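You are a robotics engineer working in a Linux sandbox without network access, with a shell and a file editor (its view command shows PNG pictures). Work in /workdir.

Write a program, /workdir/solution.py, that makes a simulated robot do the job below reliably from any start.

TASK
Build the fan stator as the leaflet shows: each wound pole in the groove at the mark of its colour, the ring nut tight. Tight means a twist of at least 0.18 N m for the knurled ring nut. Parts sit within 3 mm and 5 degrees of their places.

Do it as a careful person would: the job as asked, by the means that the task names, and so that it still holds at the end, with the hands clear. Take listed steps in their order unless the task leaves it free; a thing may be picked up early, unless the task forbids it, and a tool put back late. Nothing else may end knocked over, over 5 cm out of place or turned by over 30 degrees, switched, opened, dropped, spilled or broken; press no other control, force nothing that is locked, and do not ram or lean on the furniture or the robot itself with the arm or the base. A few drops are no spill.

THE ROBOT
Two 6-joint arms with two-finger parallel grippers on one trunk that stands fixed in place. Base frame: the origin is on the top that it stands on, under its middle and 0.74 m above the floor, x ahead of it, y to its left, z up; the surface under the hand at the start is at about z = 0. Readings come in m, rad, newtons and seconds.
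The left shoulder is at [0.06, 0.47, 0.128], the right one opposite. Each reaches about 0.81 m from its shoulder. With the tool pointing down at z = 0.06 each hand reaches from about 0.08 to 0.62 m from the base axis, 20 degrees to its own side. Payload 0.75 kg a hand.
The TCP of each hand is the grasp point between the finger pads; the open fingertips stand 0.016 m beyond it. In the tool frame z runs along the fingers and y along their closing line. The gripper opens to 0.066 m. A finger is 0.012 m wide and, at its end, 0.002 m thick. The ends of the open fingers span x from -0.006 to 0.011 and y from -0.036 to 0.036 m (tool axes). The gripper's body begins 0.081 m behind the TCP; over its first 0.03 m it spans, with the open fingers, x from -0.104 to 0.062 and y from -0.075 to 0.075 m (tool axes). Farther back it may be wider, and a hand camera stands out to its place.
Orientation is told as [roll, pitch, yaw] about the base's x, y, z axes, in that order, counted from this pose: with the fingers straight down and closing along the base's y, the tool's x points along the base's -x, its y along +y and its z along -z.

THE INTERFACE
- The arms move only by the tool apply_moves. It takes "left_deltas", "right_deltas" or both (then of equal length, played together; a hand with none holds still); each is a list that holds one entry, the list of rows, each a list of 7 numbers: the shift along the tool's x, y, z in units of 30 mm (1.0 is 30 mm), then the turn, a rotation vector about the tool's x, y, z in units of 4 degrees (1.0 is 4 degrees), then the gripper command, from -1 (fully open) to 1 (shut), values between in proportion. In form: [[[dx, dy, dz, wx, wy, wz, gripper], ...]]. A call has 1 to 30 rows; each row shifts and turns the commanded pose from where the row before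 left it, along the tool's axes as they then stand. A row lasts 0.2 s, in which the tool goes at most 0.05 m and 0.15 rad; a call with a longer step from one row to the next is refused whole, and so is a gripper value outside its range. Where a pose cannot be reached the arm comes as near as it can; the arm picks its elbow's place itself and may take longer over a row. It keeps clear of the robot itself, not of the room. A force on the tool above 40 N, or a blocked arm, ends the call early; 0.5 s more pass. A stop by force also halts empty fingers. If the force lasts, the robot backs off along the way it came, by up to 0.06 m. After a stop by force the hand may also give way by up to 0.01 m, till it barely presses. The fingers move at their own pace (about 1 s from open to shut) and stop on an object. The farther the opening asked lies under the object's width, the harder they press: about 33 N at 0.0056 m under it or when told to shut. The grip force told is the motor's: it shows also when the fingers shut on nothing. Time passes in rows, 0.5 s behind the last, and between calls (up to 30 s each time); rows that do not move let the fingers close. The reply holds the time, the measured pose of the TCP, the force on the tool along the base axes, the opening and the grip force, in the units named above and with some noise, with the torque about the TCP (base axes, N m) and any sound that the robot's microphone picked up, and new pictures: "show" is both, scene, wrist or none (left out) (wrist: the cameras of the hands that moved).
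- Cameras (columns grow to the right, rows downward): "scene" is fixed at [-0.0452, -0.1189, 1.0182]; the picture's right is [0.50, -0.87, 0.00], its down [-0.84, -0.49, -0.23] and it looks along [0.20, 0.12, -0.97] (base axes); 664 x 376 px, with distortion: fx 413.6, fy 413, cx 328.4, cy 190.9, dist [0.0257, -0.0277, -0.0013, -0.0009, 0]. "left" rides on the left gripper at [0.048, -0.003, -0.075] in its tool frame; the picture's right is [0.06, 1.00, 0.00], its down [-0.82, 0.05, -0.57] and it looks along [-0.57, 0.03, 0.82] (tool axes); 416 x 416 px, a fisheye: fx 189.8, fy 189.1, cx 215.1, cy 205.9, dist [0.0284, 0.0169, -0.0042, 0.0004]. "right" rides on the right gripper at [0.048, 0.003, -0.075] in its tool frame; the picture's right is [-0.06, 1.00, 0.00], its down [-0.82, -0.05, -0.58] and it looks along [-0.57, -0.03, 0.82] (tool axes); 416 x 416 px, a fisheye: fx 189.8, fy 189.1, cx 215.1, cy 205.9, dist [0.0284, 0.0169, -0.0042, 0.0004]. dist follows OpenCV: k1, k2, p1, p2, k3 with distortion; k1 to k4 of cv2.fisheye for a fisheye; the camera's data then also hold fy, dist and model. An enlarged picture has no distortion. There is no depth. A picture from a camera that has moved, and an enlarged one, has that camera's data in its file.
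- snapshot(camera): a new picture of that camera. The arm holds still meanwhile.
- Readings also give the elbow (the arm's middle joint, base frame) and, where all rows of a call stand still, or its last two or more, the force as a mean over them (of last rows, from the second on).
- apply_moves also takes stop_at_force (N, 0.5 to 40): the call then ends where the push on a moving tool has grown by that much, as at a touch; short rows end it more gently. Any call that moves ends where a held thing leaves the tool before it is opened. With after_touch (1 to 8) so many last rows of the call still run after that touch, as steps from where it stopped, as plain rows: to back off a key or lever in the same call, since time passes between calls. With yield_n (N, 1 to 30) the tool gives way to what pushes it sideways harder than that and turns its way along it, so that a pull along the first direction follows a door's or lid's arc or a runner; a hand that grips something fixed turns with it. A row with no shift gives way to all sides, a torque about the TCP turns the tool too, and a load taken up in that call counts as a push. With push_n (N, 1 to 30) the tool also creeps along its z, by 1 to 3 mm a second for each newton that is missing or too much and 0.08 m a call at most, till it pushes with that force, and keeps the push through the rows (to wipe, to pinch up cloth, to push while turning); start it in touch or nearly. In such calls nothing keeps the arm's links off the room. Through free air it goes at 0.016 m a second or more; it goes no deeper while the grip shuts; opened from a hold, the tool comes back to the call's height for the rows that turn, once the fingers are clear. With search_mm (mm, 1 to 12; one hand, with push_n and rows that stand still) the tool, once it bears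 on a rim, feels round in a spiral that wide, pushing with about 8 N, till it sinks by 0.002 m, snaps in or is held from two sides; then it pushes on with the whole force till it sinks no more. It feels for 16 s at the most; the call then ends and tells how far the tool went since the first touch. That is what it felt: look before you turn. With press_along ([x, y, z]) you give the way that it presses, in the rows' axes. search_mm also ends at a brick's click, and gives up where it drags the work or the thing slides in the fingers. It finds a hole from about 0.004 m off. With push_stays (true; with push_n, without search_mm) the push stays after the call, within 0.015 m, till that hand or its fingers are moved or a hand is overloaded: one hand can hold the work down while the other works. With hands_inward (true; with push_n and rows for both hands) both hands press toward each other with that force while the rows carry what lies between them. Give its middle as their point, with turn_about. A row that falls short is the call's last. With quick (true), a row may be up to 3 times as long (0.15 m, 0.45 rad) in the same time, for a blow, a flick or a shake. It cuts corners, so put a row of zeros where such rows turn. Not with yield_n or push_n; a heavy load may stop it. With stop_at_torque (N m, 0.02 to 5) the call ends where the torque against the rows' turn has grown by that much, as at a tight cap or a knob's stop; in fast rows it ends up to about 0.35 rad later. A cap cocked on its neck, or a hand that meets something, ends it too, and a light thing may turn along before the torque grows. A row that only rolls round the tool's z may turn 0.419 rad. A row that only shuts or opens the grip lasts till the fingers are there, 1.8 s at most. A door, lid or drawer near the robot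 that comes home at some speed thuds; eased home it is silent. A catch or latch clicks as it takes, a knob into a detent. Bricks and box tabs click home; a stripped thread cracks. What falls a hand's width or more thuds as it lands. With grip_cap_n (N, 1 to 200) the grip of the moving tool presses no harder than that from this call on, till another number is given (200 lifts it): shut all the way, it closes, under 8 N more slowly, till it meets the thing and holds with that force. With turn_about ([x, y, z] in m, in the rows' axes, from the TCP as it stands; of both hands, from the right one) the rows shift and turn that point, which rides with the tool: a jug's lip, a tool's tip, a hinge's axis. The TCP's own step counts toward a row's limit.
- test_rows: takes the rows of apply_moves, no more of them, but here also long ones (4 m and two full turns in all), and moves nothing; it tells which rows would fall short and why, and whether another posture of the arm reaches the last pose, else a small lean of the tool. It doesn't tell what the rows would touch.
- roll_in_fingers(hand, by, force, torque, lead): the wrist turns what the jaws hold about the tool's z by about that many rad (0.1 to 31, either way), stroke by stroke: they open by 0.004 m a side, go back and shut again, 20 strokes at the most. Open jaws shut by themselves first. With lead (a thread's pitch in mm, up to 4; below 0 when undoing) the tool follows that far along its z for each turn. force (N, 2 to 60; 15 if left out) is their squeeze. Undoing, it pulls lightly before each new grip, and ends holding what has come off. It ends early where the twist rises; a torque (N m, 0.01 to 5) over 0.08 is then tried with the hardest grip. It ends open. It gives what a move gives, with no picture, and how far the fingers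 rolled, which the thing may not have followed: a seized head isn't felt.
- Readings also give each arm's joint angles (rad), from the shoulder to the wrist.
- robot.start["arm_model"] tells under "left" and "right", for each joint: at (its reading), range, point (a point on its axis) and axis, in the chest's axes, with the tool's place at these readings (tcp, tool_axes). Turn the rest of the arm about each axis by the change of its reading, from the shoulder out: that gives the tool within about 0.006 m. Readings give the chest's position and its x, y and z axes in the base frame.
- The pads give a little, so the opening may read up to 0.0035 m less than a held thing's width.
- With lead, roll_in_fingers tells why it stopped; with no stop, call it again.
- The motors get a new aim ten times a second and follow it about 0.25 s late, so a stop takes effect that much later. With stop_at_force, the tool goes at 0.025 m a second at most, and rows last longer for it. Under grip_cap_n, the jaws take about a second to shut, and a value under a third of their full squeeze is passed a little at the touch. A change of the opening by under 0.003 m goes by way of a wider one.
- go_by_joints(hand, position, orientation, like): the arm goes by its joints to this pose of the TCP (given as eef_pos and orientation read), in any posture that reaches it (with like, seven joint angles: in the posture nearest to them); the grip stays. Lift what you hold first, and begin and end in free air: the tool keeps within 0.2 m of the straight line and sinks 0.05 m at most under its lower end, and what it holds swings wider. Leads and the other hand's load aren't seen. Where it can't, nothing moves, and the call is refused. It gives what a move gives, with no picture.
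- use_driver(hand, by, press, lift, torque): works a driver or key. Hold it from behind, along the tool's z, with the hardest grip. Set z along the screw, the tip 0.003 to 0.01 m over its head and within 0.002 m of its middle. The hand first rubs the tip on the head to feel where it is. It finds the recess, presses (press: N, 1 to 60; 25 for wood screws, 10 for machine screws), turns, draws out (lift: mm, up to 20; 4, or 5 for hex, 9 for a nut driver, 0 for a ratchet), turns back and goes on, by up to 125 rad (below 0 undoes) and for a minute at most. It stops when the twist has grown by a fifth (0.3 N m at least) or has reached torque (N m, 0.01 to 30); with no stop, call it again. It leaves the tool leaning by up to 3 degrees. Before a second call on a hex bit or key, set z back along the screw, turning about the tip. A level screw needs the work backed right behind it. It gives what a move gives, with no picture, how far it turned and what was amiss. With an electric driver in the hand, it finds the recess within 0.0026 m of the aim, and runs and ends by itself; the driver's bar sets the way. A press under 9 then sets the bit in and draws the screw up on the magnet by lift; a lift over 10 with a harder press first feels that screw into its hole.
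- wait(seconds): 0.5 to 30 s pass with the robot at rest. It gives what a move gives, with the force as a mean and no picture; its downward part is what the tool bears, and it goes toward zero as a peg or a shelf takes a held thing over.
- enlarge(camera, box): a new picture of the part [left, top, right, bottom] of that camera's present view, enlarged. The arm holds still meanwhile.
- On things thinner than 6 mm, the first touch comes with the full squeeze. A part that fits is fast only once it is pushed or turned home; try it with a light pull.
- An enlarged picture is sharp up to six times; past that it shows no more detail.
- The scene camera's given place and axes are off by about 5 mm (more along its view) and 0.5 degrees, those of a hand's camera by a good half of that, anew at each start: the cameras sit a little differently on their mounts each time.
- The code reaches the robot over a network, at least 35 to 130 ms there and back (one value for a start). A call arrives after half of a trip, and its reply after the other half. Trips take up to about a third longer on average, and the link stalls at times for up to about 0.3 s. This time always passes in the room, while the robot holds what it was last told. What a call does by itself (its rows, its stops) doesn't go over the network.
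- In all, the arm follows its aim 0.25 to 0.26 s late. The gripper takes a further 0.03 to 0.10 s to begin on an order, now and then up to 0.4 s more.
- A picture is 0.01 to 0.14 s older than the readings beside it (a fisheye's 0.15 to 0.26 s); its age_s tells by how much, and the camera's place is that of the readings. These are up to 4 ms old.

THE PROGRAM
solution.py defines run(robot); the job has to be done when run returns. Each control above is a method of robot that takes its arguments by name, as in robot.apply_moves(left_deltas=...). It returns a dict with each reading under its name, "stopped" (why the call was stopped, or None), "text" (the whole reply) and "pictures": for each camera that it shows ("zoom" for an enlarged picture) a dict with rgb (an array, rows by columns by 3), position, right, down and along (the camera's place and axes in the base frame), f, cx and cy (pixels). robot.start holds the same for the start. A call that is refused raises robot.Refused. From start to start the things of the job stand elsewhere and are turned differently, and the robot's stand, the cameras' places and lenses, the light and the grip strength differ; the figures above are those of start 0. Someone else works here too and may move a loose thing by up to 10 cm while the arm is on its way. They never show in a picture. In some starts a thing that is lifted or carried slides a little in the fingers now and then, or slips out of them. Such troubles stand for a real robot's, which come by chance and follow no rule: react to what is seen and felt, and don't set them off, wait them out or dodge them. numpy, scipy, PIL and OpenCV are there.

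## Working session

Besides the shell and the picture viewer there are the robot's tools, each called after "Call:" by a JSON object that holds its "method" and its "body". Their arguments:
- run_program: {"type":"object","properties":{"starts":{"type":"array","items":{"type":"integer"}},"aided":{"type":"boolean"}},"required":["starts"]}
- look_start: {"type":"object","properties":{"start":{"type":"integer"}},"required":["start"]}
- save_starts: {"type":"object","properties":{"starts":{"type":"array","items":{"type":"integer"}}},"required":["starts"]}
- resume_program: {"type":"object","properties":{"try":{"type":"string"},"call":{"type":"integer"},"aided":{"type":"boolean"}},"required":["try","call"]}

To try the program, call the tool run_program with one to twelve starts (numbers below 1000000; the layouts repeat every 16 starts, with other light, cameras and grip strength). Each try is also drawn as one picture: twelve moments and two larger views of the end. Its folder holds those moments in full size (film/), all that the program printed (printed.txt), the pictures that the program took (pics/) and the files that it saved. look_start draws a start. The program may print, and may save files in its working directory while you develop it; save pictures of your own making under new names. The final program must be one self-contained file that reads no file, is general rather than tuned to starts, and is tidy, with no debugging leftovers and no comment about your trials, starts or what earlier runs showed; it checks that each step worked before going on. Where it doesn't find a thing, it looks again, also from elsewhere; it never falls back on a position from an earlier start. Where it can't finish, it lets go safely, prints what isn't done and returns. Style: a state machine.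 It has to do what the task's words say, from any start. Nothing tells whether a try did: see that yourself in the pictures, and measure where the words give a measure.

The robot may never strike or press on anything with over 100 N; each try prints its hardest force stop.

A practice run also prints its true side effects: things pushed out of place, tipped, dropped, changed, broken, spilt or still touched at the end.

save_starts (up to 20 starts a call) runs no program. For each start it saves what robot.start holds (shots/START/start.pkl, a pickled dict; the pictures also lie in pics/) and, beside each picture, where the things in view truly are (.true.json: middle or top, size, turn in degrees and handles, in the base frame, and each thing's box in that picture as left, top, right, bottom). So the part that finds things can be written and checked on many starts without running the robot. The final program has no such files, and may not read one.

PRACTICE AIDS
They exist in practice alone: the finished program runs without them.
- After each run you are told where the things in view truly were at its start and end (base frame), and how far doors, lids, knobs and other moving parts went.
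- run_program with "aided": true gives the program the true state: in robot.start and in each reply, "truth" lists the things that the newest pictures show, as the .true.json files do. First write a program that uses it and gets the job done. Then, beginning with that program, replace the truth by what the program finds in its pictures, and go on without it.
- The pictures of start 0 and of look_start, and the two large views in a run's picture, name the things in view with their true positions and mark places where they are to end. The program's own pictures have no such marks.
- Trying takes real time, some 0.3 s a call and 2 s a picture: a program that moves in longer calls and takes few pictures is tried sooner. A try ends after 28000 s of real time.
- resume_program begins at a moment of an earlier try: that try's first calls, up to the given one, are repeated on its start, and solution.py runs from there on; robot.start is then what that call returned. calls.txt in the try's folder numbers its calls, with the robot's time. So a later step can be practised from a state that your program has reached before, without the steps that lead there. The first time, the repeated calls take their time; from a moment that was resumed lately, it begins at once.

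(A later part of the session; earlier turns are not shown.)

```bash
cd /workdir && cat src/e_arm.py src/f_calibration.py src/g_bench.py
```

```text
# ---------------------------------------------------------------- one arm: geometry, motion and camera

UPPER_ARM, FOREARM, HAND = np.array([0.0595, 0.0, 0.3]), 0.3, 0.1997
JOINTS = [0, 1, 3, 4, 5, 6]
WIDEST, FINGERTIPS = 66 * MM, np.array([3.3, 0, 16.3]) * MM
# By how many rad weight (for each metre of reach) and friction keep each joint off its command.
SAG, FRICTION = np.array([0, 0.042, 0.022, 0, 0, 0]), np.array([0.003, 0.016, 0.009, 0.003, 0.005, 0.003])


class Halted(Exception):
    """An arm could not go where it was sent."""


def spin(axis, angles):
    cross = np.cross(np.eye(3), axis)
    angles = np.asarray(angles)[..., None, None]
    return np.eye(3) + np.sin(angles) * cross + (1 - np.cos(angles)) * (cross @ cross)


class Arm(Eye):
    """Joint angles here are the readings plus measured offsets; the tool's frame lies between the fingertips."""

    def __init__(self, robot, side):
        super().__init__(robot, side)
        model = robot.start["arm_model"][side]
        self.outward = 1 if side == "left" else -1
        self.shoulder = np.add(model["point"][1], robot.start["chest position"])
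        self.signs = np.where([1, 0, 0, 1, 0, 1], -self.outward, 1.0)
        self.limits = np.array(model["range"])[JOINTS].T + [[0.12], [-0.12]]
        self.limits[0, [2, 4]] = 0.45, 0.2
        self.offsets, self.bias, self.tips = np.zeros(6), np.zeros(6), FINGERTIPS
        self.opening_asked, self.load = WIDEST, None
        self.read(robot.start)
        self.command = self.reading.copy()
        self.mount = self.mount_given = inverse(self.tcp(self.joints)) @ self.place

    def links(self, joints):
        """Axes of upper arm and forearm, and the TCP's frame, for one or many postures."""
        q = np.moveaxis(np.asarray(joints) * self.signs, -1, 0)
        upper = spin(Z, q[0]) @ spin(Y, q[1])
        fore = upper @ spin(Y, q[2])
        tcp = np.zeros(q.shape[1:] + (4, 4))
        tcp[..., :3, :3], tcp[..., 3, 3] = fore @ spin(Z, q[3]) @ spin(Y, q[4]) @ spin(Z, q[5]), 1
        tcp[..., :3, 3] = self.shoulder + upper @ UPPER_ARM + fore[..., 2] * FOREARM + tcp[..., :3, 2] * HAND
        return upper, fore, tcp

    def tcp(self, joints):
        return self.links(joints)[2]

    def forward(self, joints):
        return self.tcp(joints) @ shift(self.tips)

    def solve_tcp(self, tcp):
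        """Joint angles, elbow up, for one or many frames of the TCP; not a number where out of reach."""
        x, y, z = np.moveaxis(tcp[..., :3, 3] - tcp[..., :3, 2] * HAND - self.shoulder, -1, 0)
        length, crook = norm(UPPER_ARM), np.arctan2(UPPER_ARM[0], UPPER_ARM[2])
        cosine = (x * x + y * y + z * z - length ** 2 - FOREARM ** 2) / (2 * length * FOREARM)
        bend = np.arccos(np.where(np.abs(cosine) < 1, cosine, np.nan))
        waist = np.arctan2(y, x)
        lean = np.arctan2(np.hypot(x, y), z) - np.arctan2(FOREARM * np.sin(bend), length + FOREARM * np.cos(bend))
        wrist = spin(Y, -lean - bend) @ spin(Z, -waist) @ tcp[..., :3, :3]
        return self.signs * np.stack([waist, lean - crook, bend + crook, np.arctan2(wrist[..., 1, 2], wrist[..., 0, 2]),
                                      np.arccos(np.clip(wrist[..., 2, 2], -1, 1)),
                                      np.arctan2(wrist[..., 2, 1], -wrist[..., 2, 0])], -1)

    def solve(self, tool):
        return self.solve_tcp(tool @ shift(-self.tips))

    def allows(self, joints, spare=0.0):
        return ((joints > self.limits[0] + spare) & (joints < self.limits[1] - spare)).all(-1)

    @property
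    def joints(self):
        return self.reading + self.offsets

    @property
    def tool(self):
        return self.forward(self.joints)

    @property
    def camera(self):
        return self.tcp(self.joints) @ self.mount

    def screens(self):
        return [(fingers(self.opening + 0.5 * MM), inverse(self.camera) @ self.tool)]

    def read(self, reply):
        side = self.name
        rotation = Rotation.from_euler("xyz", reply[side + "_orientation"]).as_matrix() @ TOOL_DOWN
        told = np.array(reply[side + "_joint angles"])[JOINTS]
        finer = wrapped(self.solve_tcp(pose(rotation, reply[side + "_eef_pos"])) - told)
        self.reading = told + finer if np.abs(finer).max() < 0.02 else told
        self.opening, self.torque = reply[side + "_opening"], np.array(reply[side + "_wrist_torque"])
        if self.load:
            self.load.frame = self.tool @ self.load.hold

    def play(self, rows, **options):
        """Plays rows of six numbers; returns why the arm stopped early, or None."""
        grip = np.clip(1 - 2 * self.opening_asked / WIDEST, -1, 1)
        rows = np.c_[rows, np.full(len(rows), grip)].round(9).tolist()
        reply = self.robot.apply_moves(**{self.name + "_deltas": [rows]}, **options)
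        self.read(reply)
        return reply["stopped"]

    def send(self, commands):
        """Goes through commanded joint angles, with rows put in wherever a step is longer than a row may be."""
        ends = np.vstack([self.command, commands])
        frames = self.tcp(ends)
        steps = np.array([difference(b, a) for a, b in zip(frames, frames[1:])])
        counts = np.maximum(norm(steps[:, :3]) / 0.046, norm(steps[:, 3:]) / 0.14).astype(int) + 1
        ends = np.vstack([ends[:1]] + [np.linspace(a, b, n + 1)[1:] for a, b, n in zip(ends, ends[1:], counts)])
        frames = self.tcp(ends)
        steps = [inverse(a) @ b for a, b in zip(frames, frames[1:])]
        rows = [np.r_[s[:3, 3] / 0.03, turn_vector(s[:3, :3]) / (4 * DEG)] for s in steps]
        for first in range(0, len(rows), 30):
            stopped = self.play(rows[first:first + 30])
            self.command = ends[1:][first:first + 30][-1]
            if stopped or np.abs(self.reading - self.command).max() > 0.15:
                self.synchronise()
                raise Halted(stopped or "the arm fell short")

    def synchronise(self):
        """Stays in place and makes the commanded pose known exactly."""
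        self.command = self.reading - self.lag(self.joints, 0)
        tcp = self.tcp(self.command)
        with contextlib.suppress(self.robot.Refused):
            self.read(self.robot.go_by_joints(
                hand=self.name, position=tcp[:3, 3].tolist(), like=np.insert(self.command, 2, 0).tolist(),
                orientation=Rotation.from_matrix(tcp[:3, :3] @ TOOL_DOWN).as_euler("xyz").tolist()))

    def timed(self, path, stride):
        """Rows along a path of postures, at most stride (m) each, that start and end gently."""
        fine = np.vstack([np.linspace(a, b, 12, endpoint=False) for a, b in zip(path, path[1:])] + [path[-1]])
        frames = self.tcp(fine)
        turns = np.arccos(np.clip((np.einsum("nij,nij->n", frames[1:, :3, :3], frames[:-1, :3, :3]) - 1) / 2, -1, 1))
        cost = np.max([norm(np.diff(frames[:, :3, 3], axis=0)) / stride, turns / min(0.135, 5 * stride),
                       np.abs(np.diff(fine, axis=0)).max(1) / 0.16], axis=0)
        done = np.r_[0, np.cumsum(cost + 1e-9)]
        count = int(done[-1]) + 2
        speeds = np.minimum(np.minimum(np.arange(count), np.arange(count)[::-1]) + 0.5, 1)
        marks = np.cumsum(speeds) / speeds.sum() * done[-1]
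        return np.stack([np.interp(marks, done, column) for column in fine.T], -1)

    def lag(self, joints, directions):
        """By how much weight and friction leave each joint off its command after a move in these directions."""
        reach = norm((self.tcp(joints)[:3, 3] - self.shoulder)[:2])
        return SAG * (reach + 0.05) - FRICTION * directions + self.bias

    def follow(self, path, stride=0.045, free=True):
        """Goes through the postures with commands that lead each joint by its friction; learns in free air."""
        wanted = self.timed(np.vstack([self.joints, path]), stride)
        lag, anchor, directions = self.reading - self.command, self.joints, np.zeros(6)
        commands = []
        for joints in wanted:
            moving = np.abs(joints - anchor) > 0.002
            directions = np.where(moving, np.sign(joints - anchor), directions)
            anchor = np.where(moving, joints, anchor)
            commands.append(joints - self.offsets - np.where(directions, self.lag(joints, directions), lag))
        self.send(commands)
        if free:
            self.bias += np.where(directions, 0.3 * np.clip(self.joints - wanted[-1], -0.01, 0.01), 0)

    def glide(self, goal, stride=0.012, free=True):
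        """Takes the tool along the straight line to a frame."""
        start = self.tool
        step = difference(goal, start)
        shares = np.linspace(0, 1, int(norm(step[:3]) / 0.01 + norm(step[3:]) / 0.1) + 2)[1:]
        path = self.solve(np.array([nudged(start, step * share) for share in shares]))
        if not self.allows(path, -0.1).all():
            raise Halted("out of reach")
        self.follow(path, stride, free)

    def land(self, goal, tolerance=1.5 * MM):
        """Comes to a nearby frame with a small run-up of every joint, so that friction acts alike each time."""
        joints, directions = self.solve(goal), np.array([1, 1, -1, 1, 1, 1])
        if not self.allows(joints, -0.1):
            raise Halted("out of reach")
        for _ in range(3):
            if norm(self.tool[:3, 3] - goal[:3, 3]) < tolerance and np.abs(self.joints - joints).max() < 0.03:
                return
            final = joints - self.offsets - self.lag(joints, directions)
            self.send([final - directions * (2 * FRICTION + 0.01) * share for share in (1, 1, 0.6, 0.35, 0.2, 0.1, 0.05, 0)])
            self.bias += 0.7 * np.clip(self.joints - joints, -0.015, 0.015)

    def close_in(self, goal):
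        """Comes to a frame close to things, and puts right what friction has left over."""
        for tolerance in (0.8 * MM, 1.6 * MM, 2.5 * MM):
            if norm(self.tool[:3, 3] - goal[:3, 3]) > tolerance:
                self.glide(goal, 0.005, free=False)

    def rise_to(self, height):
        """Raises the tool straight up, if it is lower, and leans it where the arm's reach ends."""
        start, toward = self.tool, np.cross(Z, unit((self.shoulder - self.tool[:3, 3]) * (1, 1, 0)))
        if height > start[2, 3]:
            goals = [nudged(start, np.r_[0, 0, height - start[2, 3], toward * lean * DEG]) for lean in (0, 10, -10, 20, -20, 30)]
            self.glide(next((goal for goal in goals if self.allows(self.solve(goal), -0.1)), start), 0.007, free=False)

    def grip(self, opening, **options):
        self.opening_asked = opening
        self.play([np.zeros(6)], **options)

    def take(self, part, hold):
        self.load, part.hold, part.seat = part, hold, None

    def let_go(self, opening):
        if self.load:
            self.load.hold = self.load = None
        if self.opening_asked != opening:
            self.grip(opening)

    def press(self, force, rows=6, **options):
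        """Pushes straight down with this force."""
        self.play([np.zeros(6)] * rows, push_n=force, press_along=(-self.tool[2, :3]).tolist(), **options)
        self.synchronise()

    def roll(self, angle, stride, **options):
        """Turns the last joint alone, clockwise as seen from behind; returns why it stopped early, or None."""
        count = int(abs(angle) / stride) + 1
        for first in range(0, count, 30):
            rows = min(30, count - first)
            stopped = self.play([np.r_[np.zeros(5), angle / count / (4 * DEG)]] * rows, **options)
            self.command = self.command + np.r_[np.zeros(5), angle * rows / count * self.signs[5]]
            if stopped or "push_n" in options:
                self.synchronise()
            if stopped:
                return stopped
        return None

    def sightlines(self, point, distance, leans):
        """Tool frames all round, leaning by these degrees about x and y, from which the camera looks at the point."""
        sight = self.mount[:3, :3] @ (0, -np.sin(15 * DEG), np.cos(15 * DEG))
        focus = shift(self.tips - self.mount[:3, 3] - distance * sight)
        return np.array([tool_down(yaw * DEG, point) @ pose(turn(np.r_[lean, 0] * DEG)) @ focus
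                         for yaw in range(0, 360, 20) for lean in leans])

    def find_fingertips(self):
        """Measures where the open fingertips are; returns whether they showed clearly."""
        view = self.close_up(self.tool[:3, 3], 45 * MM)
        fit = Fit(view, fingers(self.opening, 0.5))
        frame = fit.refine(fit.slide(inverse(self.camera) @ self.tool, 6 * MM), (12, 8, 6, 4, 3, 2), (0.01, 0.003))
        tips = (self.mount @ frame)[:3, 3]
        if fit.quality < 0.4 or norm(tips - self.tips) > 10 * MM:
            return False
        self.tips = tips
        return True
# ---------------------------------------------------------------- the hub as the yardstick of both arms

class Calibration:
    """Finds the hub's place, the joints' offsets and the cameras' seats from pictures of the hub."""
    DOUBT = np.r_[0.03, 0.02, 0.02, 0.05, 0.05, 0.05, [0.003] * 3, [0.006] * 3]

    def __init__(self, arms, hub):
        self.arms, self.hub, self.sightings = arms, hub, []
        self.values = np.zeros(24)

    def add(self, arm, seen):
        """Takes in a pose of the hub in the camera's frame."""
        self.sightings.append((self.arms.index(arm), arm.reading, seen))
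        first = self.hub

        def settings(x):
            return x[:24].reshape(2, 12), nudged(first, np.r_[x[24:26], 0, 0, 0, x[26]])

        def misses(x):
            values, hub = settings(x)
            out = [(values / self.DOUBT).ravel(), x[24:]]
            for index, reading, frame in self.sightings:
                one = self.arms[index]
                camera = one.tcp(reading + values[index, :6]) @ nudged(one.mount_given, values[index, 6:])
                out.append(difference(camera @ frame, hub, 0.03 * Z) / np.repeat([1 * MM, 0.3 * DEG], 3))
            return np.concatenate(out)

        x = least_squares(misses, np.r_[self.values, 0, 0, 0], loss="soft_l1", f_scale=2, x_scale=0.01, max_nfev=12).x
        values, self.hub = settings(x)
        self.values = x[:24]
        for one, value in zip(self.arms, values):
            one.offsets, one.mount = value[:6], nudged(one.mount_given, value[6:])
# ---------------------------------------------------------------- what is on the bench, and what a hand may not touch

BOARD_TOP = 8 * MM
BOARD, PLATE = slab(-100, 100, 85, -20, 8), slab(-70, 70, 70, -20, 12)
# The leaflet's frame lies in the middle of its foot; it leans back along x.
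LEAFLET = Shape([([(x, y, z) for x, z in ((-2, 0), (195, 0), (108, 268), (125, 268)) for y in (-212, 212)], NOTHING)], 1e4)
MAST = Shape([(prism(circle(52, 12), -20, 62), NOTHING), (prism(circle(38, 12), 0, 104), NOTHING),
              (np.vstack([prism(circle(23, 12), 89, 90), prism(circle(23, 12), 499, 500) - 145 * X]), NOTHING)], 1e4)
PEDESTAL = Shape([(prism(circle(112, 8), -20, 22), NOTHING), (prism(circle(62, 12), 0, 150), NOTHING)], 1e4)
# The wall with its window sill, the machine on the right and the tins at the back, from the middle of the bench.
ROOM = Shape([(block(-900, 900, 100, 0, 1500) + 750 * Y, NOTHING), (block(-900, 150, 100, 433, 467) + 680 * Y, NOTHING),
              (block(-900, 50, 100, 0, 1500) - 830 * Y, NOTHING), (block(320, 900, 900, 0, 130), NOTHING)], 1e4)


def box_points(xs, ys, zs, spacing):
    """Points on the faces of a box, all in mm."""
    axes = [np.linspace(a, b, int((b - a) / spacing) + 2) for a, b in (xs, ys, zs)]
    points = np.array(list(itertools.product(*axes)))
    return points[((points == points.min(0)) | (points == points.max(0))).any(1)]


def finger_points():
    """Points round one finger, from its tip upward, in mm."""
    sections = np.array([(0, 5, 0, 1.5), (46, 23, 2, 20), (64, 31, 2, 22), (97, 23, 2, 23)], float)
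    points = []
    for up in (0, 3, 7, 12, 18, 25, 33, 43, 54, 66, 80):
        half, inner, outer = (np.interp(up, sections[:, 0], column) for column in sections.T[1:])
        points += [(x, y, -up) for x in np.linspace(-half, half, 3 + int(half / 6)) for y in (inner, outer)]
    return np.array(points)


FINGER_POINTS = finger_points() * MM
BODY_POINTS = np.vstack([box_points((-27, 25), (-77, 77), (-121, -95), 20), box_points((33, 62), (-13, 13), (-106, -88), 16),
                         box_points((-124, -48), (-36, 36), (-164, -114), 27),
                         box_points((-48, 48), (-48, 48), (-246, -156), 50)]) * MM
ELBOW_POINTS = box_points((-20, 80), (-52, 52), (200, 322), 65) * MM


def hand_points(opening):
    """Points on a hand, in the tool's frame, and the room that each is to keep."""
    finger = FINGER_POINTS + Y * opening / 2
    points = np.vstack([finger, finger * (1, -1, 1), BODY_POINTS])
    return points, np.minimum(1.5 * MM - 0.06 * points[:, 2], 8 * MM)


def rod_gap(points, start, end, radius):
    along = end - start
    share = np.clip(((points - start) * along).sum(-1) / (along * along).sum(-1), 0, 1)
    return norm(points - start - share[..., None] * along) - radius


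class Part:
    """A pole, the ring or the nut: its pose on the bench, in the hand (hold) and on the hub (seat)."""

    def __init__(self, kind, frame, seen_from):
        self.kind, self.name, self.frame, self.seen_from = kind, NAMES[kind], frame, seen_from
        self.hold = self.seat = None

    @property
    def shape(self):
        return SHAPES[self.kind]

    @property
    def middle(self):
        return apply(self.frame, self.shape.centre)


class Bench:
    """The robot's map of the bench."""
    CELL = 4 * MM
    GRID = raster(330, CELL) + (0.25, 0, 4 * MM)

    def __init__(self, arms, hub):
        self.arms, self.hub, self.parts, self.boards = arms, hub, [], []
        self.plate = np.eye(4)
        self.centre_on_hub()
        self.green, self.pale, self.olive = np.zeros((3,) + self.GRID.shape[:2], np.float32)

    def centre_on_hub(self):
        """Takes the hub's place as the middle of the bench, with the leaflet close behind it till that is seen."""
        self.middle = self.hub[:3, 3].copy()
        self.leaflet = shift(self.middle + 0.115 * X)

    def move_hub(self, hub):
        self.hub = hub
        for part in self.parts:
            if part.seat is not None:
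                part.frame = hub @ part.seat

    def paint(self, view):
        """Notes from a wide picture where the bench is green, where a board or paper lies, and where the hub's plate."""
        sight = self.GRID - view.frame[:3, 3]
        pixels = view.project(self.GRID)
        weight = np.float32((norm(sight) < 0.55) * view.inside(pixels, 12) * (unit(sight)[..., 2] / norm(sight)) ** 2)
        (warm, yellow), light = cv2.split(sample(view.chroma, pixels)), sample(view.rgb[..., 1], pixels)
        green = (warm < -0.04) & (np.abs(yellow - 0.045) < 0.05) & (light > 35)
        grey = ~green & (np.abs(warm) < 0.04) & (light > 0.6 * np.median(np.r_[light[green & (weight > 0)], 100]))
        self.green += weight * green
        self.pale += weight * (grey & (np.abs(yellow) < 0.04))
        self.olive += weight * (~green & (np.abs(warm) < 0.04) & (np.abs(yellow - 0.07) < 0.04))

    def rectangle(self, inside, outside, size, yaws, allowed):
        """The pose, and its score, at which a rectangle's rim best parts two kinds of cells."""
        local = raster(2 * int(norm(size) / 2 / self.CELL) + 11, self.CELL)
        found = []
        for yaw in yaws:
            beyond = (np.abs(local @ turn(Z * yaw))[..., :2] - np.array(size) / 2).max(-1)
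            score = 0
            for cells, side in ((inside, -1), (outside, 1)):
                rim = np.clip(side * beyond / self.CELL + 0.5, 0, 1) * (np.abs(beyond) < 18 * MM)
                score = score + cv2.filter2D(cells, -1, np.float32(rim / rim.sum() / 2), borderType=cv2.BORDER_CONSTANT)
            score = np.where(allowed, score, -1)
            found.append((score.max(), yaw, *self.GRID.reshape(-1, 3)[score.argmax(), :2]))
        score, yaw, x, y = max(found)
        return pose(turn(Z * yaw), (x, y, 0)), score

    def shares(self):
        """For each cell, from -1 to 1, how green it is and how pale."""
        seen = np.maximum(self.green + self.pale + self.olive, 1e-3)
        return (2 * self.green / seen - 1) * (seen > 1e-3), (self.pale - self.green) / seen

    def outline_leaflet(self):
        green, offset = self.shares()[0], self.GRID - self.middle
        ahead = (offset[..., 0] > 0.15) & (norm(offset) < 0.4)
        strip, score = self.rectangle(-green, green, (0.19, 0.42), np.arange(-24, 25, 1.5) * DEG, ahead)
        if score > 0.3:
            self.leaflet = strip @ shift(-0.095 * X)

    def outline_flats(self):
        (green, pale), offset = self.shares(), self.GRID - self.hub[:3, 3]
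        plate = self.rectangle(-green, green, (0.14, 0.14), np.arange(0, 90, 3) * DEG, norm(offset) < 7 * MM)[0]
        self.plate = pose(self.hub[:3, :3].T @ plate[:3, :3])
        behind = apply(inverse(self.leaflet), self.GRID)
        pale[(behind[..., 0] > 0) & (np.abs(behind[..., 1]) < 0.21 + behind[..., 0])] = 0
        self.boards = []
        for _ in range(2):
            board, fit = self.rectangle(pale, -pale, (0.2, 0.17), np.arange(0, 180, 2) * DEG, norm(offset) < 0.45)
            if fit > 0.45:
                self.boards.append(board)
                pale[norm(self.GRID - board[:3, 3]) < 0.13] = 0

    def flats(self):
        return [(PLATE, self.hub @ self.plate)] + [(BOARD, board) for board in self.boards]

    def obstacles(self, but=None):
        """Shapes with their poses, other than the flat things that parts lie on."""
        return ([(HUB, self.hub), (LEAFLET, self.leaflet), (ROOM, shift(self.middle)), (MAST, np.eye(4))]
                + [(PEDESTAL, shift(arm.shoulder * (1, 1, 0))) for arm in self.arms]
                + [(part.shape, part.frame) for part in self.parts if part is not but])

    def floor_gap(self, points):
        return np.min([points[..., 2]] + [shape.gap(apply(inverse(frame), points)) for shape, frame in self.flats()], 0)

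    def gap(self, points, but=None):
        return np.min([shape.gap(apply(inverse(frame), points)) for shape, frame in self.obstacles(but)], 0)

    def clearance(self, arm, joints, opening, but=None, load=None, floor=0.0, alone=False):
        """For each posture, the room to spare round the arm and the load's points.

        The floor counts as raised by floor; alone leaves the other arm out, as if it were parked.
        The elbow strays far less from its path than the hand, so its room counts fourfold.
        """
        upper, fore, tcp = arm.links(joints)
        tool = tcp @ shift(arm.tips)
        local, room = hand_points(opening)
        if load is not None:
            local, room = np.vstack([local, load]), np.r_[room, np.full(len(load), 3 * MM)]
        hand = local @ tool[:, :3, :3].swapaxes(1, 2) + tool[:, None, :3, 3]
        elbow = arm.shoulder + (upper @ UPPER_ARM)[:, None]
        outer = hand[:, (local[:, 2] < -0.07) & (local[:, 2] > -0.17)]
        own = np.minimum(rod_gap(outer, elbow, elbow + 0.22 * fore[:, None, :, 2], 0.022),
                         rod_gap(outer, arm.shoulder, elbow, 0.045))
        bracket = arm.shoulder + ELBOW_POINTS @ upper.swapaxes(1, 2)
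        forearm = elbow + np.linspace(0.06, 0.26, 5)[:, None] * fore[:, None, :, 2]
        points = np.concatenate([hand, bracket, forearm], 1)
        room = np.r_[room, np.full(len(ELBOW_POINTS), 8 * MM), np.full(5, 0.022)]
        gaps = [self.gap(points, but), self.floor_gap(points - floor * Z)]
        for other in self.arms:
            if other is not arm and not alone:
                axes, _, end = other.links(other.joints)
                chain = other.shoulder, other.shoulder + axes @ UPPER_ARM, *apply(end, [-HAND * Z, -0.05 * Z])
                gaps += [rod_gap(points, a, b, radius) for a, b, radius in zip(chain, chain[1:], (0.07, 0.06, 0.13))]
        worth = np.r_[np.ones(len(local)), np.full(len(ELBOW_POINTS), 4), np.ones(5)]
        return np.minimum(((np.min(gaps, 0) - room) * worth).min(1), own.min(1))

    def route(self, arm, goal, margin=0.012):
        """Postures that take the arm and its load clear of everything to the goal, or None."""
        part = arm.load
        load = part and apply(part.hold, part.shape.corners[::4])
        opening = max(arm.opening, arm.opening_asked)

        def spare(joints):
            return self.clearance(arm, joints, opening, part, load, floor=0.045)

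        def passable(a, b):
            joints = np.linspace(a, b, int(np.abs(b - a) @ (14, 14, 12, 7, 7, 4)) + 3)
            need = np.minimum(margin, np.minimum(*(end - 2 * MM + 5 * margin * np.abs(joints - q).max(1) for q, end in ends)))
            return all((spare(joints[k::3]) > need[k::3]).all() for k in (1, 2, 0))

        start = arm.joints
        ends = list(zip((start, goal), spare(np.array([start, goal]))))
        if passable(start, goal):
            return [goal]
        chance = np.random.default_rng(0)
        upward = np.array([0, -0.6, -0.4, 0, 0.5, 0])
        reached = [[start], [goal]]
        for size in np.linspace(0.1, 0.9, 60):
            via = start + (goal - start) * chance.uniform(-0.1, 1.1, 6) + size * (upward + chance.normal(0, 0.5, 6))
            if not arm.allows(via) or spare(via[None])[0] < margin:
                continue
            for side in (0, 1):
                if passable(reached[side][0], via):
                    for far in reached[1 - side][:5]:
                        if passable(via, far):
                            way = [far, via, goal] if side else [via, far, goal]
                            return [q for q in way[:2] if q is not start and q is not goal] + [goal]
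                    reached[side].append(via)
        return self.route(arm, goal, 0.003) if margin > 0.003 else None
```

```bash
cd /workdir && cat src/h_lookout.py src/i_planner.py
```

```text
# ---------------------------------------------------------------- keeping the map true

class Lookout:
    """Looks through the cameras and enters what they show in the map."""

    def __init__(self, bench):
        self.bench, self.poles = bench, PoleFinder()

    def screens(self, eye, point, but=None):
        """What may hide the surroundings of the point from the camera."""
        to_camera = inverse(eye.camera)
        return eye.screens() + [(part.shape, to_camera @ part.frame) for part in self.bench.parts
                                if part is not but and norm(part.middle - point) < 0.11]

    def sight_hub(self, eye):
        """The hub's pose in the camera's frame, or None; it may be some centimetres from where the map has it."""
        view = eye.close_up(self.bench.hub[:3, 3], 0.09)
        frame = view and hub_by_marks(view, inverse(view.frame) @ self.bench.hub)
        if frame is None:
            return None
        fit = Fit(view, HUB, screens=self.screens(eye, self.bench.hub[:3, 3]))
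        frame = fit.refine(frame)
        return frame if fit.quality > 0.3 and (view.frame @ frame)[2, 2] > np.cos(12 * DEG) else None

    def search_hub(self, eye):
        """Finds the hub anywhere in the middle of the bench; returns whether it did."""
        before = self.bench.hub
        view = eye.close_up(before[:3, 3], 0.24)
        if view is None:
            return False
        guess = guess_hub(view, before[:3, 3])
        self.bench.move_hub(max((guess @ pose(turn(Z * 120 * DEG * k)) for k in range(3)), key=lambda f: f[:, 0] @ before[:, 0]))
        seen = self.sight_hub(eye)
        if seen is None:
            self.bench.move_hub(before)
            return False
        hub, lens = eye.camera @ seen, eye.camera[:3, 3]
        foot = lens + (hub[:3, 3] - lens) * lens[2] / (lens[2] - hub[2, 3])
        self.bench.move_hub(pose(swing(hub[:3, 2], Z) @ hub[:3, :3], foot))
        return True

    def spot_hub(self, eye):
        """Finds a hub that has been pushed aside; returns whether it did."""
        seen = self.sight_hub(eye)
        if seen is not None:
            self.bench.move_hub(eye.camera @ seen)
        return seen is not None

    def track_hub(self, eye):
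        """Corrects the hub's pose from a close picture; returns whether the hub is about where it was."""
        view = eye.close_up(apply(self.bench.hub, DISC_TOP * Z), 0.076)
        if view is None:
            return False
        fit = Fit(view, HUB, screens=self.screens(eye, self.bench.hub[:3, 3]))
        frame = fit.slide(inverse(view.frame) @ self.bench.hub, 7 * MM)
        frame = fit.refine(frame, (9, 6, 4, 3, 2, 2), (0.004, 0.02))
        if fit.quality > 0.35:
            self.bench.move_hub(view.frame @ frame)
        return fit.quality > 0.35

    def part_fit(self, eye, part):
        """A fit for a close picture of the part, and the reaches that narrow it down; None where it's out of sight."""
        view = eye.close_up(part.middle, part.shape.radius + 7 * MM)
        if view is None:
            return None, None
        screens = self.screens(eye, part.middle, part) + [(HUB_CORE, inverse(view.frame) @ self.bench.hub)]
        scale = view.focus[0] / norm(part.middle - view.frame[:3, 3]) * MM
        return Fit(view, part.shape, part.kind, screens), np.maximum(np.array([2, 1.5, 1.1, 0.8, 0.55, 0.4, 0.35]) * scale, 1.5)

    def track(self, eye, part):
        """Corrects a part's pose from a close picture; returns whether the part is about where it was."""
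        fit, reaches = self.part_fit(eye, part)
        if fit is None:
            return False
        frame = fit.refine(fit.slide(inverse(eye.camera) @ part.frame, 6 * MM), reaches)
        if fit.quality > 0.25:
            part.frame = eye.camera @ frame
        return fit.quality > 0.25

    def height_over(self, eye, part, seat):
        """How far above its seat a part shows in its groove or on the shaft; None where it doesn't show there."""
        before, base = part.frame, self.bench.hub @ seat
        part.frame = base @ shift(8 * MM * Z)
        fit, reaches = self.part_fit(eye, part)
        part.frame = before
        if fit is None:
            return None
        frames = [inverse(eye.camera) @ base @ shift(height * MM * Z) for height in np.arange(-1.5, 20, 1.5)]
        play = raster(5, 0.4 * MM).reshape(-1, 3) @ frames[0][:3, :3].T
        scores = np.array([fit.scan(frame, play, reaches[4]) for frame in frames])
        level, move = np.unravel_index(scores.argmax(), scores.shape)
        frame = eye.camera @ fit.refine(shift(play[move]) @ frames[level], reaches[3:], (0.001, 0.02))
        if fit.quality < 0.22:
            return None
        part.frame = frame
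        return (inverse(base) @ frame)[2, 3]

    def track_load(self, arm, doubt, guided=None):
        """Measures how the part sits in the fingers; returns whether it showed there.

        It counts as unmoved but for the doubt, or as guided to that pose, unless it fits clearly better otherwise.
        """
        part = arm.load
        fit, reaches = self.part_fit(arm, part)
        tool, pads = inverse(arm.camera) @ arm.tool, apply(inverse(part.hold), -3 * MM * Z)
        kept = fit.refine(tool @ part.hold, reaches[1:], (doubt, doubt / 0.05), pads)
        found = [(1.1 * fit.evidence, fit.quality, kept)]
        if guided is not None:
            frame = fit.refine(fit.slide(inverse(arm.camera) @ guided, 2 * MM), reaches[2:], (0.002, 0.02))
            found.append((1.25 * fit.evidence, fit.quality, frame))
        slides = np.array([(x, 0, z) for x in np.arange(-6, 6.1, 0.5) for z in np.arange(-3, 9, 1.5)]) * MM @ tool[:3, :3].T
        for angles in (np.arange(-9, 10, 3), np.r_[-48:-11:4, 12:49:4]):
            pivoted = [nudged(kept, np.r_[0, 0, 0, tool[:3, 1] * angle * DEG], pads) for angle in angles]
            scores = np.array([fit.scan(frame, slides, reaches[4]) for frame in pivoted])
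            ranking = np.argsort(-scores.max(1))[:2]
            for index in ranking:
                frame = fit.refine(shift(slides[scores[index].argmax()]) @ pivoted[index], reaches[2:], (0.003, 0.1), pads)
                found.append((fit.evidence, fit.quality, frame))
            if max(quality for _, quality, _ in found) > 0.27 and abs(angles[ranking[0]]) < 9:
                break
        _, quality, frame = max(found, key=lambda entry: entry[0])
        if quality > 0.18:
            part.hold = inverse(tool) @ frame
            part.frame = arm.tool @ part.hold
        return quality > 0.18

    def examine(self, eye, kind, point, known=None):
        """The pose of a part of this kind that lies near the point, or None."""
        view = eye.close_up(point, SHAPES[kind].radius + 12 * MM)
        if view is None:
            return None
        if kind in MARKS:
            frame, score = self.poles.find(view, kind, point, known)
            convincing = score > 0.8
        else:
            frame, score = find_round(view, SHAPES[kind], point, known)
            convincing = score > 0.32
        return frame if convincing and -0.015 < apply(frame, SHAPES[kind].corners)[:, 2].min() < 0.075 else None

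    def taken(self, part, frame):
        """Whether another part is where this pose would put the part."""
        return any(norm(apply(frame, part.shape.centre) - other.middle) < (20 if POLE in (part.shape, other.shape) else 8) * MM
                   for other in self.bench.parts if other is not part)

    def revisit(self, eye, part):
        """Examines a loose part anew; returns whether it is still there."""
        frame = self.examine(eye, part.kind, part.middle, part.frame)
        if frame is None or self.taken(part, frame):
            return self.track(eye, part)
        part.frame, part.seen_from = frame, norm(part.middle - eye.camera[:3, 3])
        return True

    def check_on(self, eye, part):
        """Brings the map up to date for a loose part and its surroundings."""
        near = [other for other in self.bench.parts
                if other is not part and other.seat is None and norm(other.middle - part.middle) < 0.075]
        if not self.revisit(eye, part):
            self.bench.parts.remove(part)
        for other in near:
            self.revisit(eye, other)
        self.look(eye, 0.3)

    def strays(self, view, kind, reach):
        """Places on the bench or the hub where the picture has this kind's colour and the map has nothing."""
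        bench, lens = self.bench, view.frame[:3, 3]
        masks = [(np.uint8((view.share(kind) > 0.5) & (norm(view.chroma) > 0.095)), 70)]
        if kind == COPPER and kind in self.missing():
            masks.append((np.uint8(view.share(BLACK) > 0.5), 700))
        known = [apply(part.frame, part.shape.centre + (part.shape.corners - part.shape.centre) * 1.2) for part in bench.parts
                 if part.seat is None or part.kind == kind or kind == COPPER or part.kind == YELLOW and kind == BRASS]
        known += [apply(bench.hub, mark + raster(3, 12 * MM).reshape(-1, 3)) for mark in MARK_PLACES]
        places = []
        for mask, least in masks:
            for corners in known:
                if apply(inverse(view.frame), corners)[:, 2].min() > 0:
                    cv2.fillConvexPoly(mask, cv2.convexHull(view.project(corners).round().astype(np.int32)), 0)
            _, _, stats, middles = cv2.connectedComponentsWithStats(cv2.morphologyEx(mask, cv2.MORPH_CLOSE, np.ones((3, 3))))
            for area, pixel in sorted(zip(stats[1:, cv2.CC_STAT_AREA], middles[1:]), key=lambda blob: -blob[0])[:60]:
                ray = view.ray(pixel)
                for ground, radius in ((4 * MM, np.inf), (HUB_TOP, 0.06)):
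                    distance = (SHAPES[kind].centre[2] + ground - lens[2]) / min(ray[2], -1e-3)
                    point = lens + distance * ray
                    to_leaflet = inverse(bench.leaflet)
                    printed = LEAFLET.cast(apply(to_leaflet, lens), (to_leaflet[:3, :3] @ ray)[None])[0][0] < distance + 0.04
                    if (0 < distance < reach and least < area * (distance / view.focus[0] / MM) ** 2 < 4000 and not printed
                            and (np.abs(point - bench.middle)[:2] < (0.36, 0.62)).all()
                            and norm((point - bench.hub[:3, 3])[:2]) < radius):
                        places.append(point)
        return places

    def look(self, eye, reach=0.45):
        """Takes a wide picture and examines whatever the map doesn't explain or knows only from afar."""
        view, parts = eye.snapshot(), self.bench.parts
        if isinstance(eye, Arm):
            self.bench.paint(view)
        for part in parts:
            if part.seat is None and part.hold is None and norm(part.middle - view.frame[:3, 3]) < part.seen_from - 0.12:
                self.revisit(eye, part)
        for kind in SHAPES:
            tried = []
            for point in self.strays(view, kind, reach):
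                explained = [part.middle for part in parts if part.seat is None or kind not in self.missing()]
                if any(norm(point - other) < 28 * MM for other in tried + explained):
                    continue
                tried.append(point)
                frame = self.examine(eye, kind, point)
                if frame is not None:
                    self.enter(view, Part(kind, frame, norm(point - view.frame[:3, 3])))
        return view

    def enter(self, view, new):
        """Adds a part; where that makes one too many, the one that has left its place goes."""
        parts = self.bench.parts
        if self.taken(new, new.frame):
            return
        alike = [part for part in parts if part.kind == new.kind]
        if len(alike) == LEAFLET_STEPS.count(new.kind):
            share = view.share(new.kind)

            def presence(part):
                pixels = view.project(part.middle + raster(12, 3 * MM))
                return sample(share, pixels).mean() + 0.1 * (1 - view.inside(pixels).mean()) + 0.3 * norm(part.middle - new.middle)

            parts.remove(min(alike, key=lambda part: presence(part) + (part.hold is not None)))
        parts.append(new)

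    def missing(self):
        kinds = [part.kind for part in self.bench.parts]
        return [kind for kind in SHAPES if kinds.count(kind) < LEAFLET_STEPS.count(kind)]
# ---------------------------------------------------------------- choosing grasps and moves

DRAW_BACK, HOVER, LIFT = 25 * MM, 40 * MM, 60 * MM
# How far above its seat each part leaves the fingers, and at what height it first meets the hub.
LET_GO = {POLE: 0.0, RING: 6.5 * MM, NUT: 13.5 * MM}
FIRST_TOUCH = {POLE: 20 * MM, RING: 25 * MM, NUT: 15 * MM}
RING_SEAT, NUT_SEAT = HUB_TOP, HUB_TOP + 10 * MM
# A round part that lies upside down is turned over in two quarter turns, by way of a stand on its rim.
TURNING_TILTS = (-49, 49, -131, 131, 180)
RIM_RESTS = [heading(yaw * DEG) for yaw in range(0, 360, 40)]

# A grasp's frame is the tool's in the part's; only a firm one serves for fitting the part to the hub.
Grasp = collections.namedtuple("Grasp", "frame width opening cost firm")
# A move takes the part to its seat, given in the hub's frame, or else to a stand on the bench.
Move = collections.namedtuple("Move", "cost arm part grasp stand seat")


def grasps_of(shape, centre, width, tilts, reaches, firm_tilt=-1):
    """Grasps that close along the y of the frame centre, tilted about it, by (depth, rise, cost) of the fingertips."""
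    grasps = []
    for flip, tilt, (depth, rise, extra), margin in itertools.product((0, np.pi), tilts, reaches, (14 * MM, 8 * MM)):
        frame = centre @ pose(turn(Y * tilt * DEG), rise * MM * Z) @ tool_down(flip, -depth * MM * Z)
        opening = min(width + margin, WIDEST)
        points = apply(inverse(frame), shape.points)
        if all(fingers(gap).gap(points).min() > 1.4 * MM for gap in (width + 4 * MM, opening)):
            firm = abs(tilt) <= firm_tilt and rise == 0
            if firm and shape is NUT:
                frame = frame @ shift(FINGERTIPS * X)
            awkward = min(abs(tilt), 45) / 100 + 0.6 * (margin < 10 * MM) + 0.5 * (shape is POLE and firm and flip > 0)
            grasps.append(Grasp(frame, width, opening, extra + awkward, firm))
    return grasps


def all_grasps():
    """A pole is held by its terminal block or, only to shift it, over its height; ring and nut by their rims."""
    terminal, tilts = shift(np.array([47.4, 0, 38]) * MM), range(-90, 91, 15)
    reaches = [(5.5, 0, 0), (3, 0, 0.2), (3, 2.5, 0.5), (0, 1.5, 0.8), (2, 5, 1.0)]
    pole = (grasps_of(POLE, terminal, 11.6 * MM, tilts, reaches, firm_tilt=30)
            + grasps_of(POLE, terminal @ pose(turn(Z * 90 * DEG)), 14 * MM, tilts, reaches)
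            + grasps_of(POLE, pose(turn(X * 90 * DEG), np.array([46.5, 0, 22.5]) * MM), 45 * MM, range(0, 360, 15),
                        [(3, 0, 0), (0, 0, 0.3)]))
    ring, nut = [], []
    for across in (turn(Z * yaw * DEG) for yaw in range(0, 180, 20)):
        ring += grasps_of(RING, pose(across, RING.centre), 54 * MM, (0, -15, 15, -30, 30) + TURNING_TILTS,
                          [(2, 0, 0), (0, 0, 0.4)], 15)
        nut += grasps_of(NUT, pose(across, NUT.centre), 27.8 * MM, (0, -30, 30) + TURNING_TILTS,
                         [(3, 0, 0), (0, 0, 0.4)], 0)
    return {POLE: pole, RING: ring, NUT: nut}


def stages(tool):
    """The tool's frames at a grasp, drawn back from it, hovering over it, and with the part lifted."""
    back = tool @ shift(-DRAW_BACK * Z)
    return np.stack([tool, back, shift(HOVER * Z) @ back, shift(LIFT * Z) @ tool], -3)


def resting(shape, up, yaw, spot):
    """The pose of a shape that rests on the spot with this direction of its own upward."""
    rotation = turn(Z * yaw) @ (swing(up, Z) if up[2] > -1 else turn(X * np.pi))
    return pose(rotation, spot - rotation @ shape.centre * (1, 1, 0) - Z * (shape.corners @ up).min())


def spun_like(frame, other):
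    """The pose of a round part, spun about its own axis to be most like the other."""
    return pose(swing(other[:3, 2], frame[:3, 2]) @ other[:3, :3], frame[:3, 3])


def centred(hold, grasp):
    """A part's pose in the tool's frame once the closing fingers have pushed it to their middle."""
    return shift(-Y * apply(hold, grasp.frame[:3, 3])[1]) @ hold


class Planner:
    """Finds the next move: to the seat if one grasp serves at both ends, else by way of a stand on the bench."""

    def __init__(self, bench, arms):
        self.bench, self.arms, self.grasps = bench, arms, all_grasps()
        self.failed = []

    def seats(self, kind):
        """The free places of this kind, each as the list of its poses in the hub's frame."""
        if kind not in MARKS:
            return [[pose(turn(Z * yaw * DEG), Z * (RING_SEAT if kind == COPPER else NUT_SEAT)) for yaw in range(0, 360, 30)]]
        taken = [part.seat for part in self.bench.parts if part.seat is not None]
        grooves = [pose(turn(Z * PITCH * k), DISC_TOP * Z) for k in range(MARKS.index(kind), GROOVES, 3)]
        return [[groove] for groove in grooves if not any(np.allclose(groove, seat) for seat in taken)]

    def stands(self, part, ups=(Z,)):
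        """Poses in which the part can be put down on a free and flat spot, and what speaks against each."""
        bench = self.bench
        spots = (raster(31, 25 * MM) + bench.middle * (1, 1, 0)).reshape(-1, 3)
        spots = spots[(spots[:, 0] > 0.06) & (spots[:, 0] < bench.middle[0] + 0.12)]
        rim = np.array(circle(part.shape.radius + 4 * MM, 12)) @ np.eye(2, 3)
        heights = 20 * MM - bench.floor_gap(spots[:, None] + rim + 20 * MM * Z)
        spots[:, 2] = heights.max(1)
        room = bench.gap(spots + 20 * MM * Z, part) - part.shape.radius
        chosen = (np.ptp(heights, axis=1) < 0.5 * MM) & (room > 12 * MM)
        costs = 2 * norm(spots - part.middle) + 2 * norm(spots - bench.middle) + 30 * np.maximum(0.04 - room, 0)
        chosen &= costs <= np.sort(np.r_[costs[chosen], np.full(1001, np.inf)])[1000 // len(ups)]
        turns = np.array([resting(part.shape, up, yaw * DEG, np.zeros(3)) for up in ups for yaw in range(0, 360, 30)])
        frames = np.repeat(turns[None], chosen.sum(), 0)
        frames[..., :3, 3] += spots[chosen, None]
        return frames.reshape(-1, 4, 4), np.repeat(costs[chosen], len(turns))

    def efforts(self, arm, frames, grasps):
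        """For each pose of a part and each grasp, how awkward it is for the arm; infinite where out of reach."""
        tools = np.asarray(frames)[:, None] @ np.reshape([grasp.frame for grasp in grasps], (-1, 4, 4))
        lean = np.arccos(np.clip(-tools[..., 2, 2], -1, 1))
        costs = np.full(lean.shape, np.inf)
        near = (lean < 62 * DEG) & (norm(tools[..., :3, 3] - arm.shoulder) < 0.82)
        joints = arm.solve(stages(tools[near]))
        room = np.minimum(joints - arm.limits[0], arm.limits[1] - joints).min((1, 2))
        usable = (room > 0.03) & (np.ptp(joints, axis=1).max(1) < 0.7)
        costs[near] = np.where(usable, 1.5 * lean[near] ** 2 + 3 * np.maximum(0.3 - room, 0), np.inf)
        return costs

    def crowding(self, arm, part, frame, grasp, placing=False):
        """How little room the hand has for this grasp of the part at this pose; infinite where it has none."""
        joints = arm.solve(stages(frame @ grasp.frame))
        floor = np.clip(self.bench.floor_gap(apply(frame, part.shape.corners)).min(), -4 * MM, 2 * MM)
        opening = min(grasp.opening, grasp.width + 8 * MM) if placing else grasp.opening
        spare = self.bench.clearance(arm, joints, opening, part, floor=floor, alone=True)
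        return np.inf if spare.min() < 0 or spare[2:].min() < 4 * MM else max(0, 1 - spare.min() / (5 * MM))

    def allows(self, arm, part, frame, grasp):
        return np.isfinite(self.efforts(arm, [frame], [grasp])[0, 0]) and np.isfinite(self.crowding(arm, part, frame, grasp))

    def repeats(self, arm, tool):
        """How often the arm has failed at about this frame of the tool."""
        return sum(one is arm and norm(difference(tool, other) * np.repeat([15, 1], 3)) < 0.4 for one, other in self.failed)

    def picks(self, arm, part, frame, firm):
        """The best grasps, with their costs, by which the arm can take the part from this pose."""
        grasps = [grasp for grasp in self.grasps[part.shape] if grasp.firm or not firm]
        costs = self.efforts(arm, [frame], grasps)[0] + [grasp.cost for grasp in grasps]
        picks, served = [], []
        for index in np.argsort(costs)[:np.isfinite(costs).sum()]:
            grasp = grasps[index]
            key = tuple(grasp.frame[:3, :3].round(2).ravel())
            cost = np.inf if key in served else costs[index] + self.crowding(arm, part, frame, grasp)
            if np.isfinite(cost):
                served.append(key)
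                picks.append((cost + 1.5 * self.repeats(arm, frame @ grasp.frame), grasp))
        return picks

    def transfers(self, arm, part, picks, goals, costs=0.0):
        """Yields cost, grasp and the goal's number for the ways to put the part down, the likely best first."""
        totals = self.efforts(arm, goals, [grasp for _, grasp in picks]) + [cost for cost, _ in picks] + np.reshape(costs, (-1, 1))
        for index in np.argsort(totals, axis=None)[:min(np.isfinite(totals).sum(), 400)]:
            goal, pick = np.unravel_index(index, totals.shape)
            cost = totals[goal, pick] + self.crowding(arm, part, goals[goal], picks[pick][1], placing=True)
            if np.isfinite(cost):
                yield cost, picks[pick][1], goal

    def release_poses(self, part, seats):
        return self.bench.hub @ shift(LET_GO[part.shape] * Z) @ np.array(seats)

    def direct(self, part, frame, places):
        """For each place, the best move of the part from this pose to it, or None."""
        picks = [(arm, self.picks(arm, part, frame, True)) for arm in self.arms]
        moves = []
        for seats in places:
            ways = [Move(cost, arm, part, grasp, None, seats[goal]) for arm, own in picks for cost, grasp, goal in
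                    itertools.islice(self.transfers(arm, part, own, self.release_poses(part, seats)), 3)]
            moves.append(min(ways, key=lambda move: move.cost, default=None))
        return moves

    def staged(self, part, frame, places):
        """A move to an upright stand from which the part can go straight to one of the places, or None."""
        stands, costs = self.stands(part)
        firm = [grasp for grasp in self.grasps[part.shape] if grasp.firm and grasp.cost < 0.9]
        ends = self.release_poses(part, sum(places, []))
        costs += np.min([(self.efforts(arm, stands, firm) + self.efforts(arm, ends, firm).min(0)
                          + [grasp.cost for grasp in firm]).min(1) for arm in self.arms], 0)
        return self.aside(part, frame, stands, costs, lambda stand: any(self.direct(part, stand, places)))

    def aside(self, part, frame, stands, costs, leads_on):
        """The best move to one of the stands that passes the test, or None."""
        moves = []
        for arm in self.arms:
            tried = []
            for cost, grasp, goal in self.transfers(arm, part, self.picks(arm, part, frame, False), stands, costs):
                if len(tried) == 8:
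                    break
                if all(norm(difference(stands[goal], other) * np.repeat([20, 1], 3)) > 0.9 for other in tried):
                    tried.append(stands[goal])
                    if leads_on(stands[goal]):
                        moves.append(Move(cost, arm, part, grasp, stands[goal], None))
                        break
        return min(moves, key=lambda move: move.cost, default=None)

    def any_stand(self, arm, part, grasp):
        """A stand, upright if may be, for a part that the arm holds by this grasp, or None."""
        for ups in ([Z], POLE_RESTS[1:]) if part.shape is POLE else ([Z], RIM_RESTS, [-Z]):
            stands, costs = self.stands(part, ups)
            for _, _, goal in self.transfers(arm, part, [(0, grasp)], stands, costs):
                if not self.repeats(arm, stands[goal] @ grasp.frame):
                    return stands[goal]
        return None

    def next_move(self, parts):
        """The next move toward the hub for one of these parts, all of one kind, or None."""
        places = self.seats(parts[0].kind)
        table = [self.direct(part, part.frame, places) for part in parts]
        pairings = [[row[k] for row, k in zip(table, order)] for order in itertools.permutations(range(len(places)), len(parts))]
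        moves = min(pairings, key=lambda pairing: sum(move.cost if move else 8 for move in pairing))
        if any(moves):
            return min(filter(None, moves), key=lambda move: move.cost)
        for part in parts:
            move = self.staged(part, part.frame, places)
            if move:
                return move
        for part in parts:
            stands, costs = self.stands(part, POLE_RESTS if part.shape is POLE else RIM_RESTS + [Z])
            move = self.aside(part, part.frame, stands, costs, lambda stand: self.staged(part, stand, places))
            if move:
                return move
        return None

    def clearing_move(self, parts):
        """A move that only takes one of these parts, or a neighbour, to a handier place; None if there is none."""
        near = [other for other in self.bench.parts if other.seat is None and other not in parts
                and any(norm(other.middle - part.middle) < 0.075 for part in parts)]
        for part in parts + near:
            stands, costs = self.stands(part, POLE_RESTS if part.shape is POLE else [Z, -Z])
            places = stands[:, :3, 3]
            costs += 8 * np.min([np.abs(norm(places - arm.shoulder) - 0.38) for arm in self.arms], 0)
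            costs += np.where(np.min([norm(places - one.middle) for one in parts], 0) < 0.09, 9, 0) + (stands[:, 2, 2] < 0.9)
            move = self.aside(part, part.frame, stands, costs, lambda stand: True)
            if move:
                return move
        return None
```

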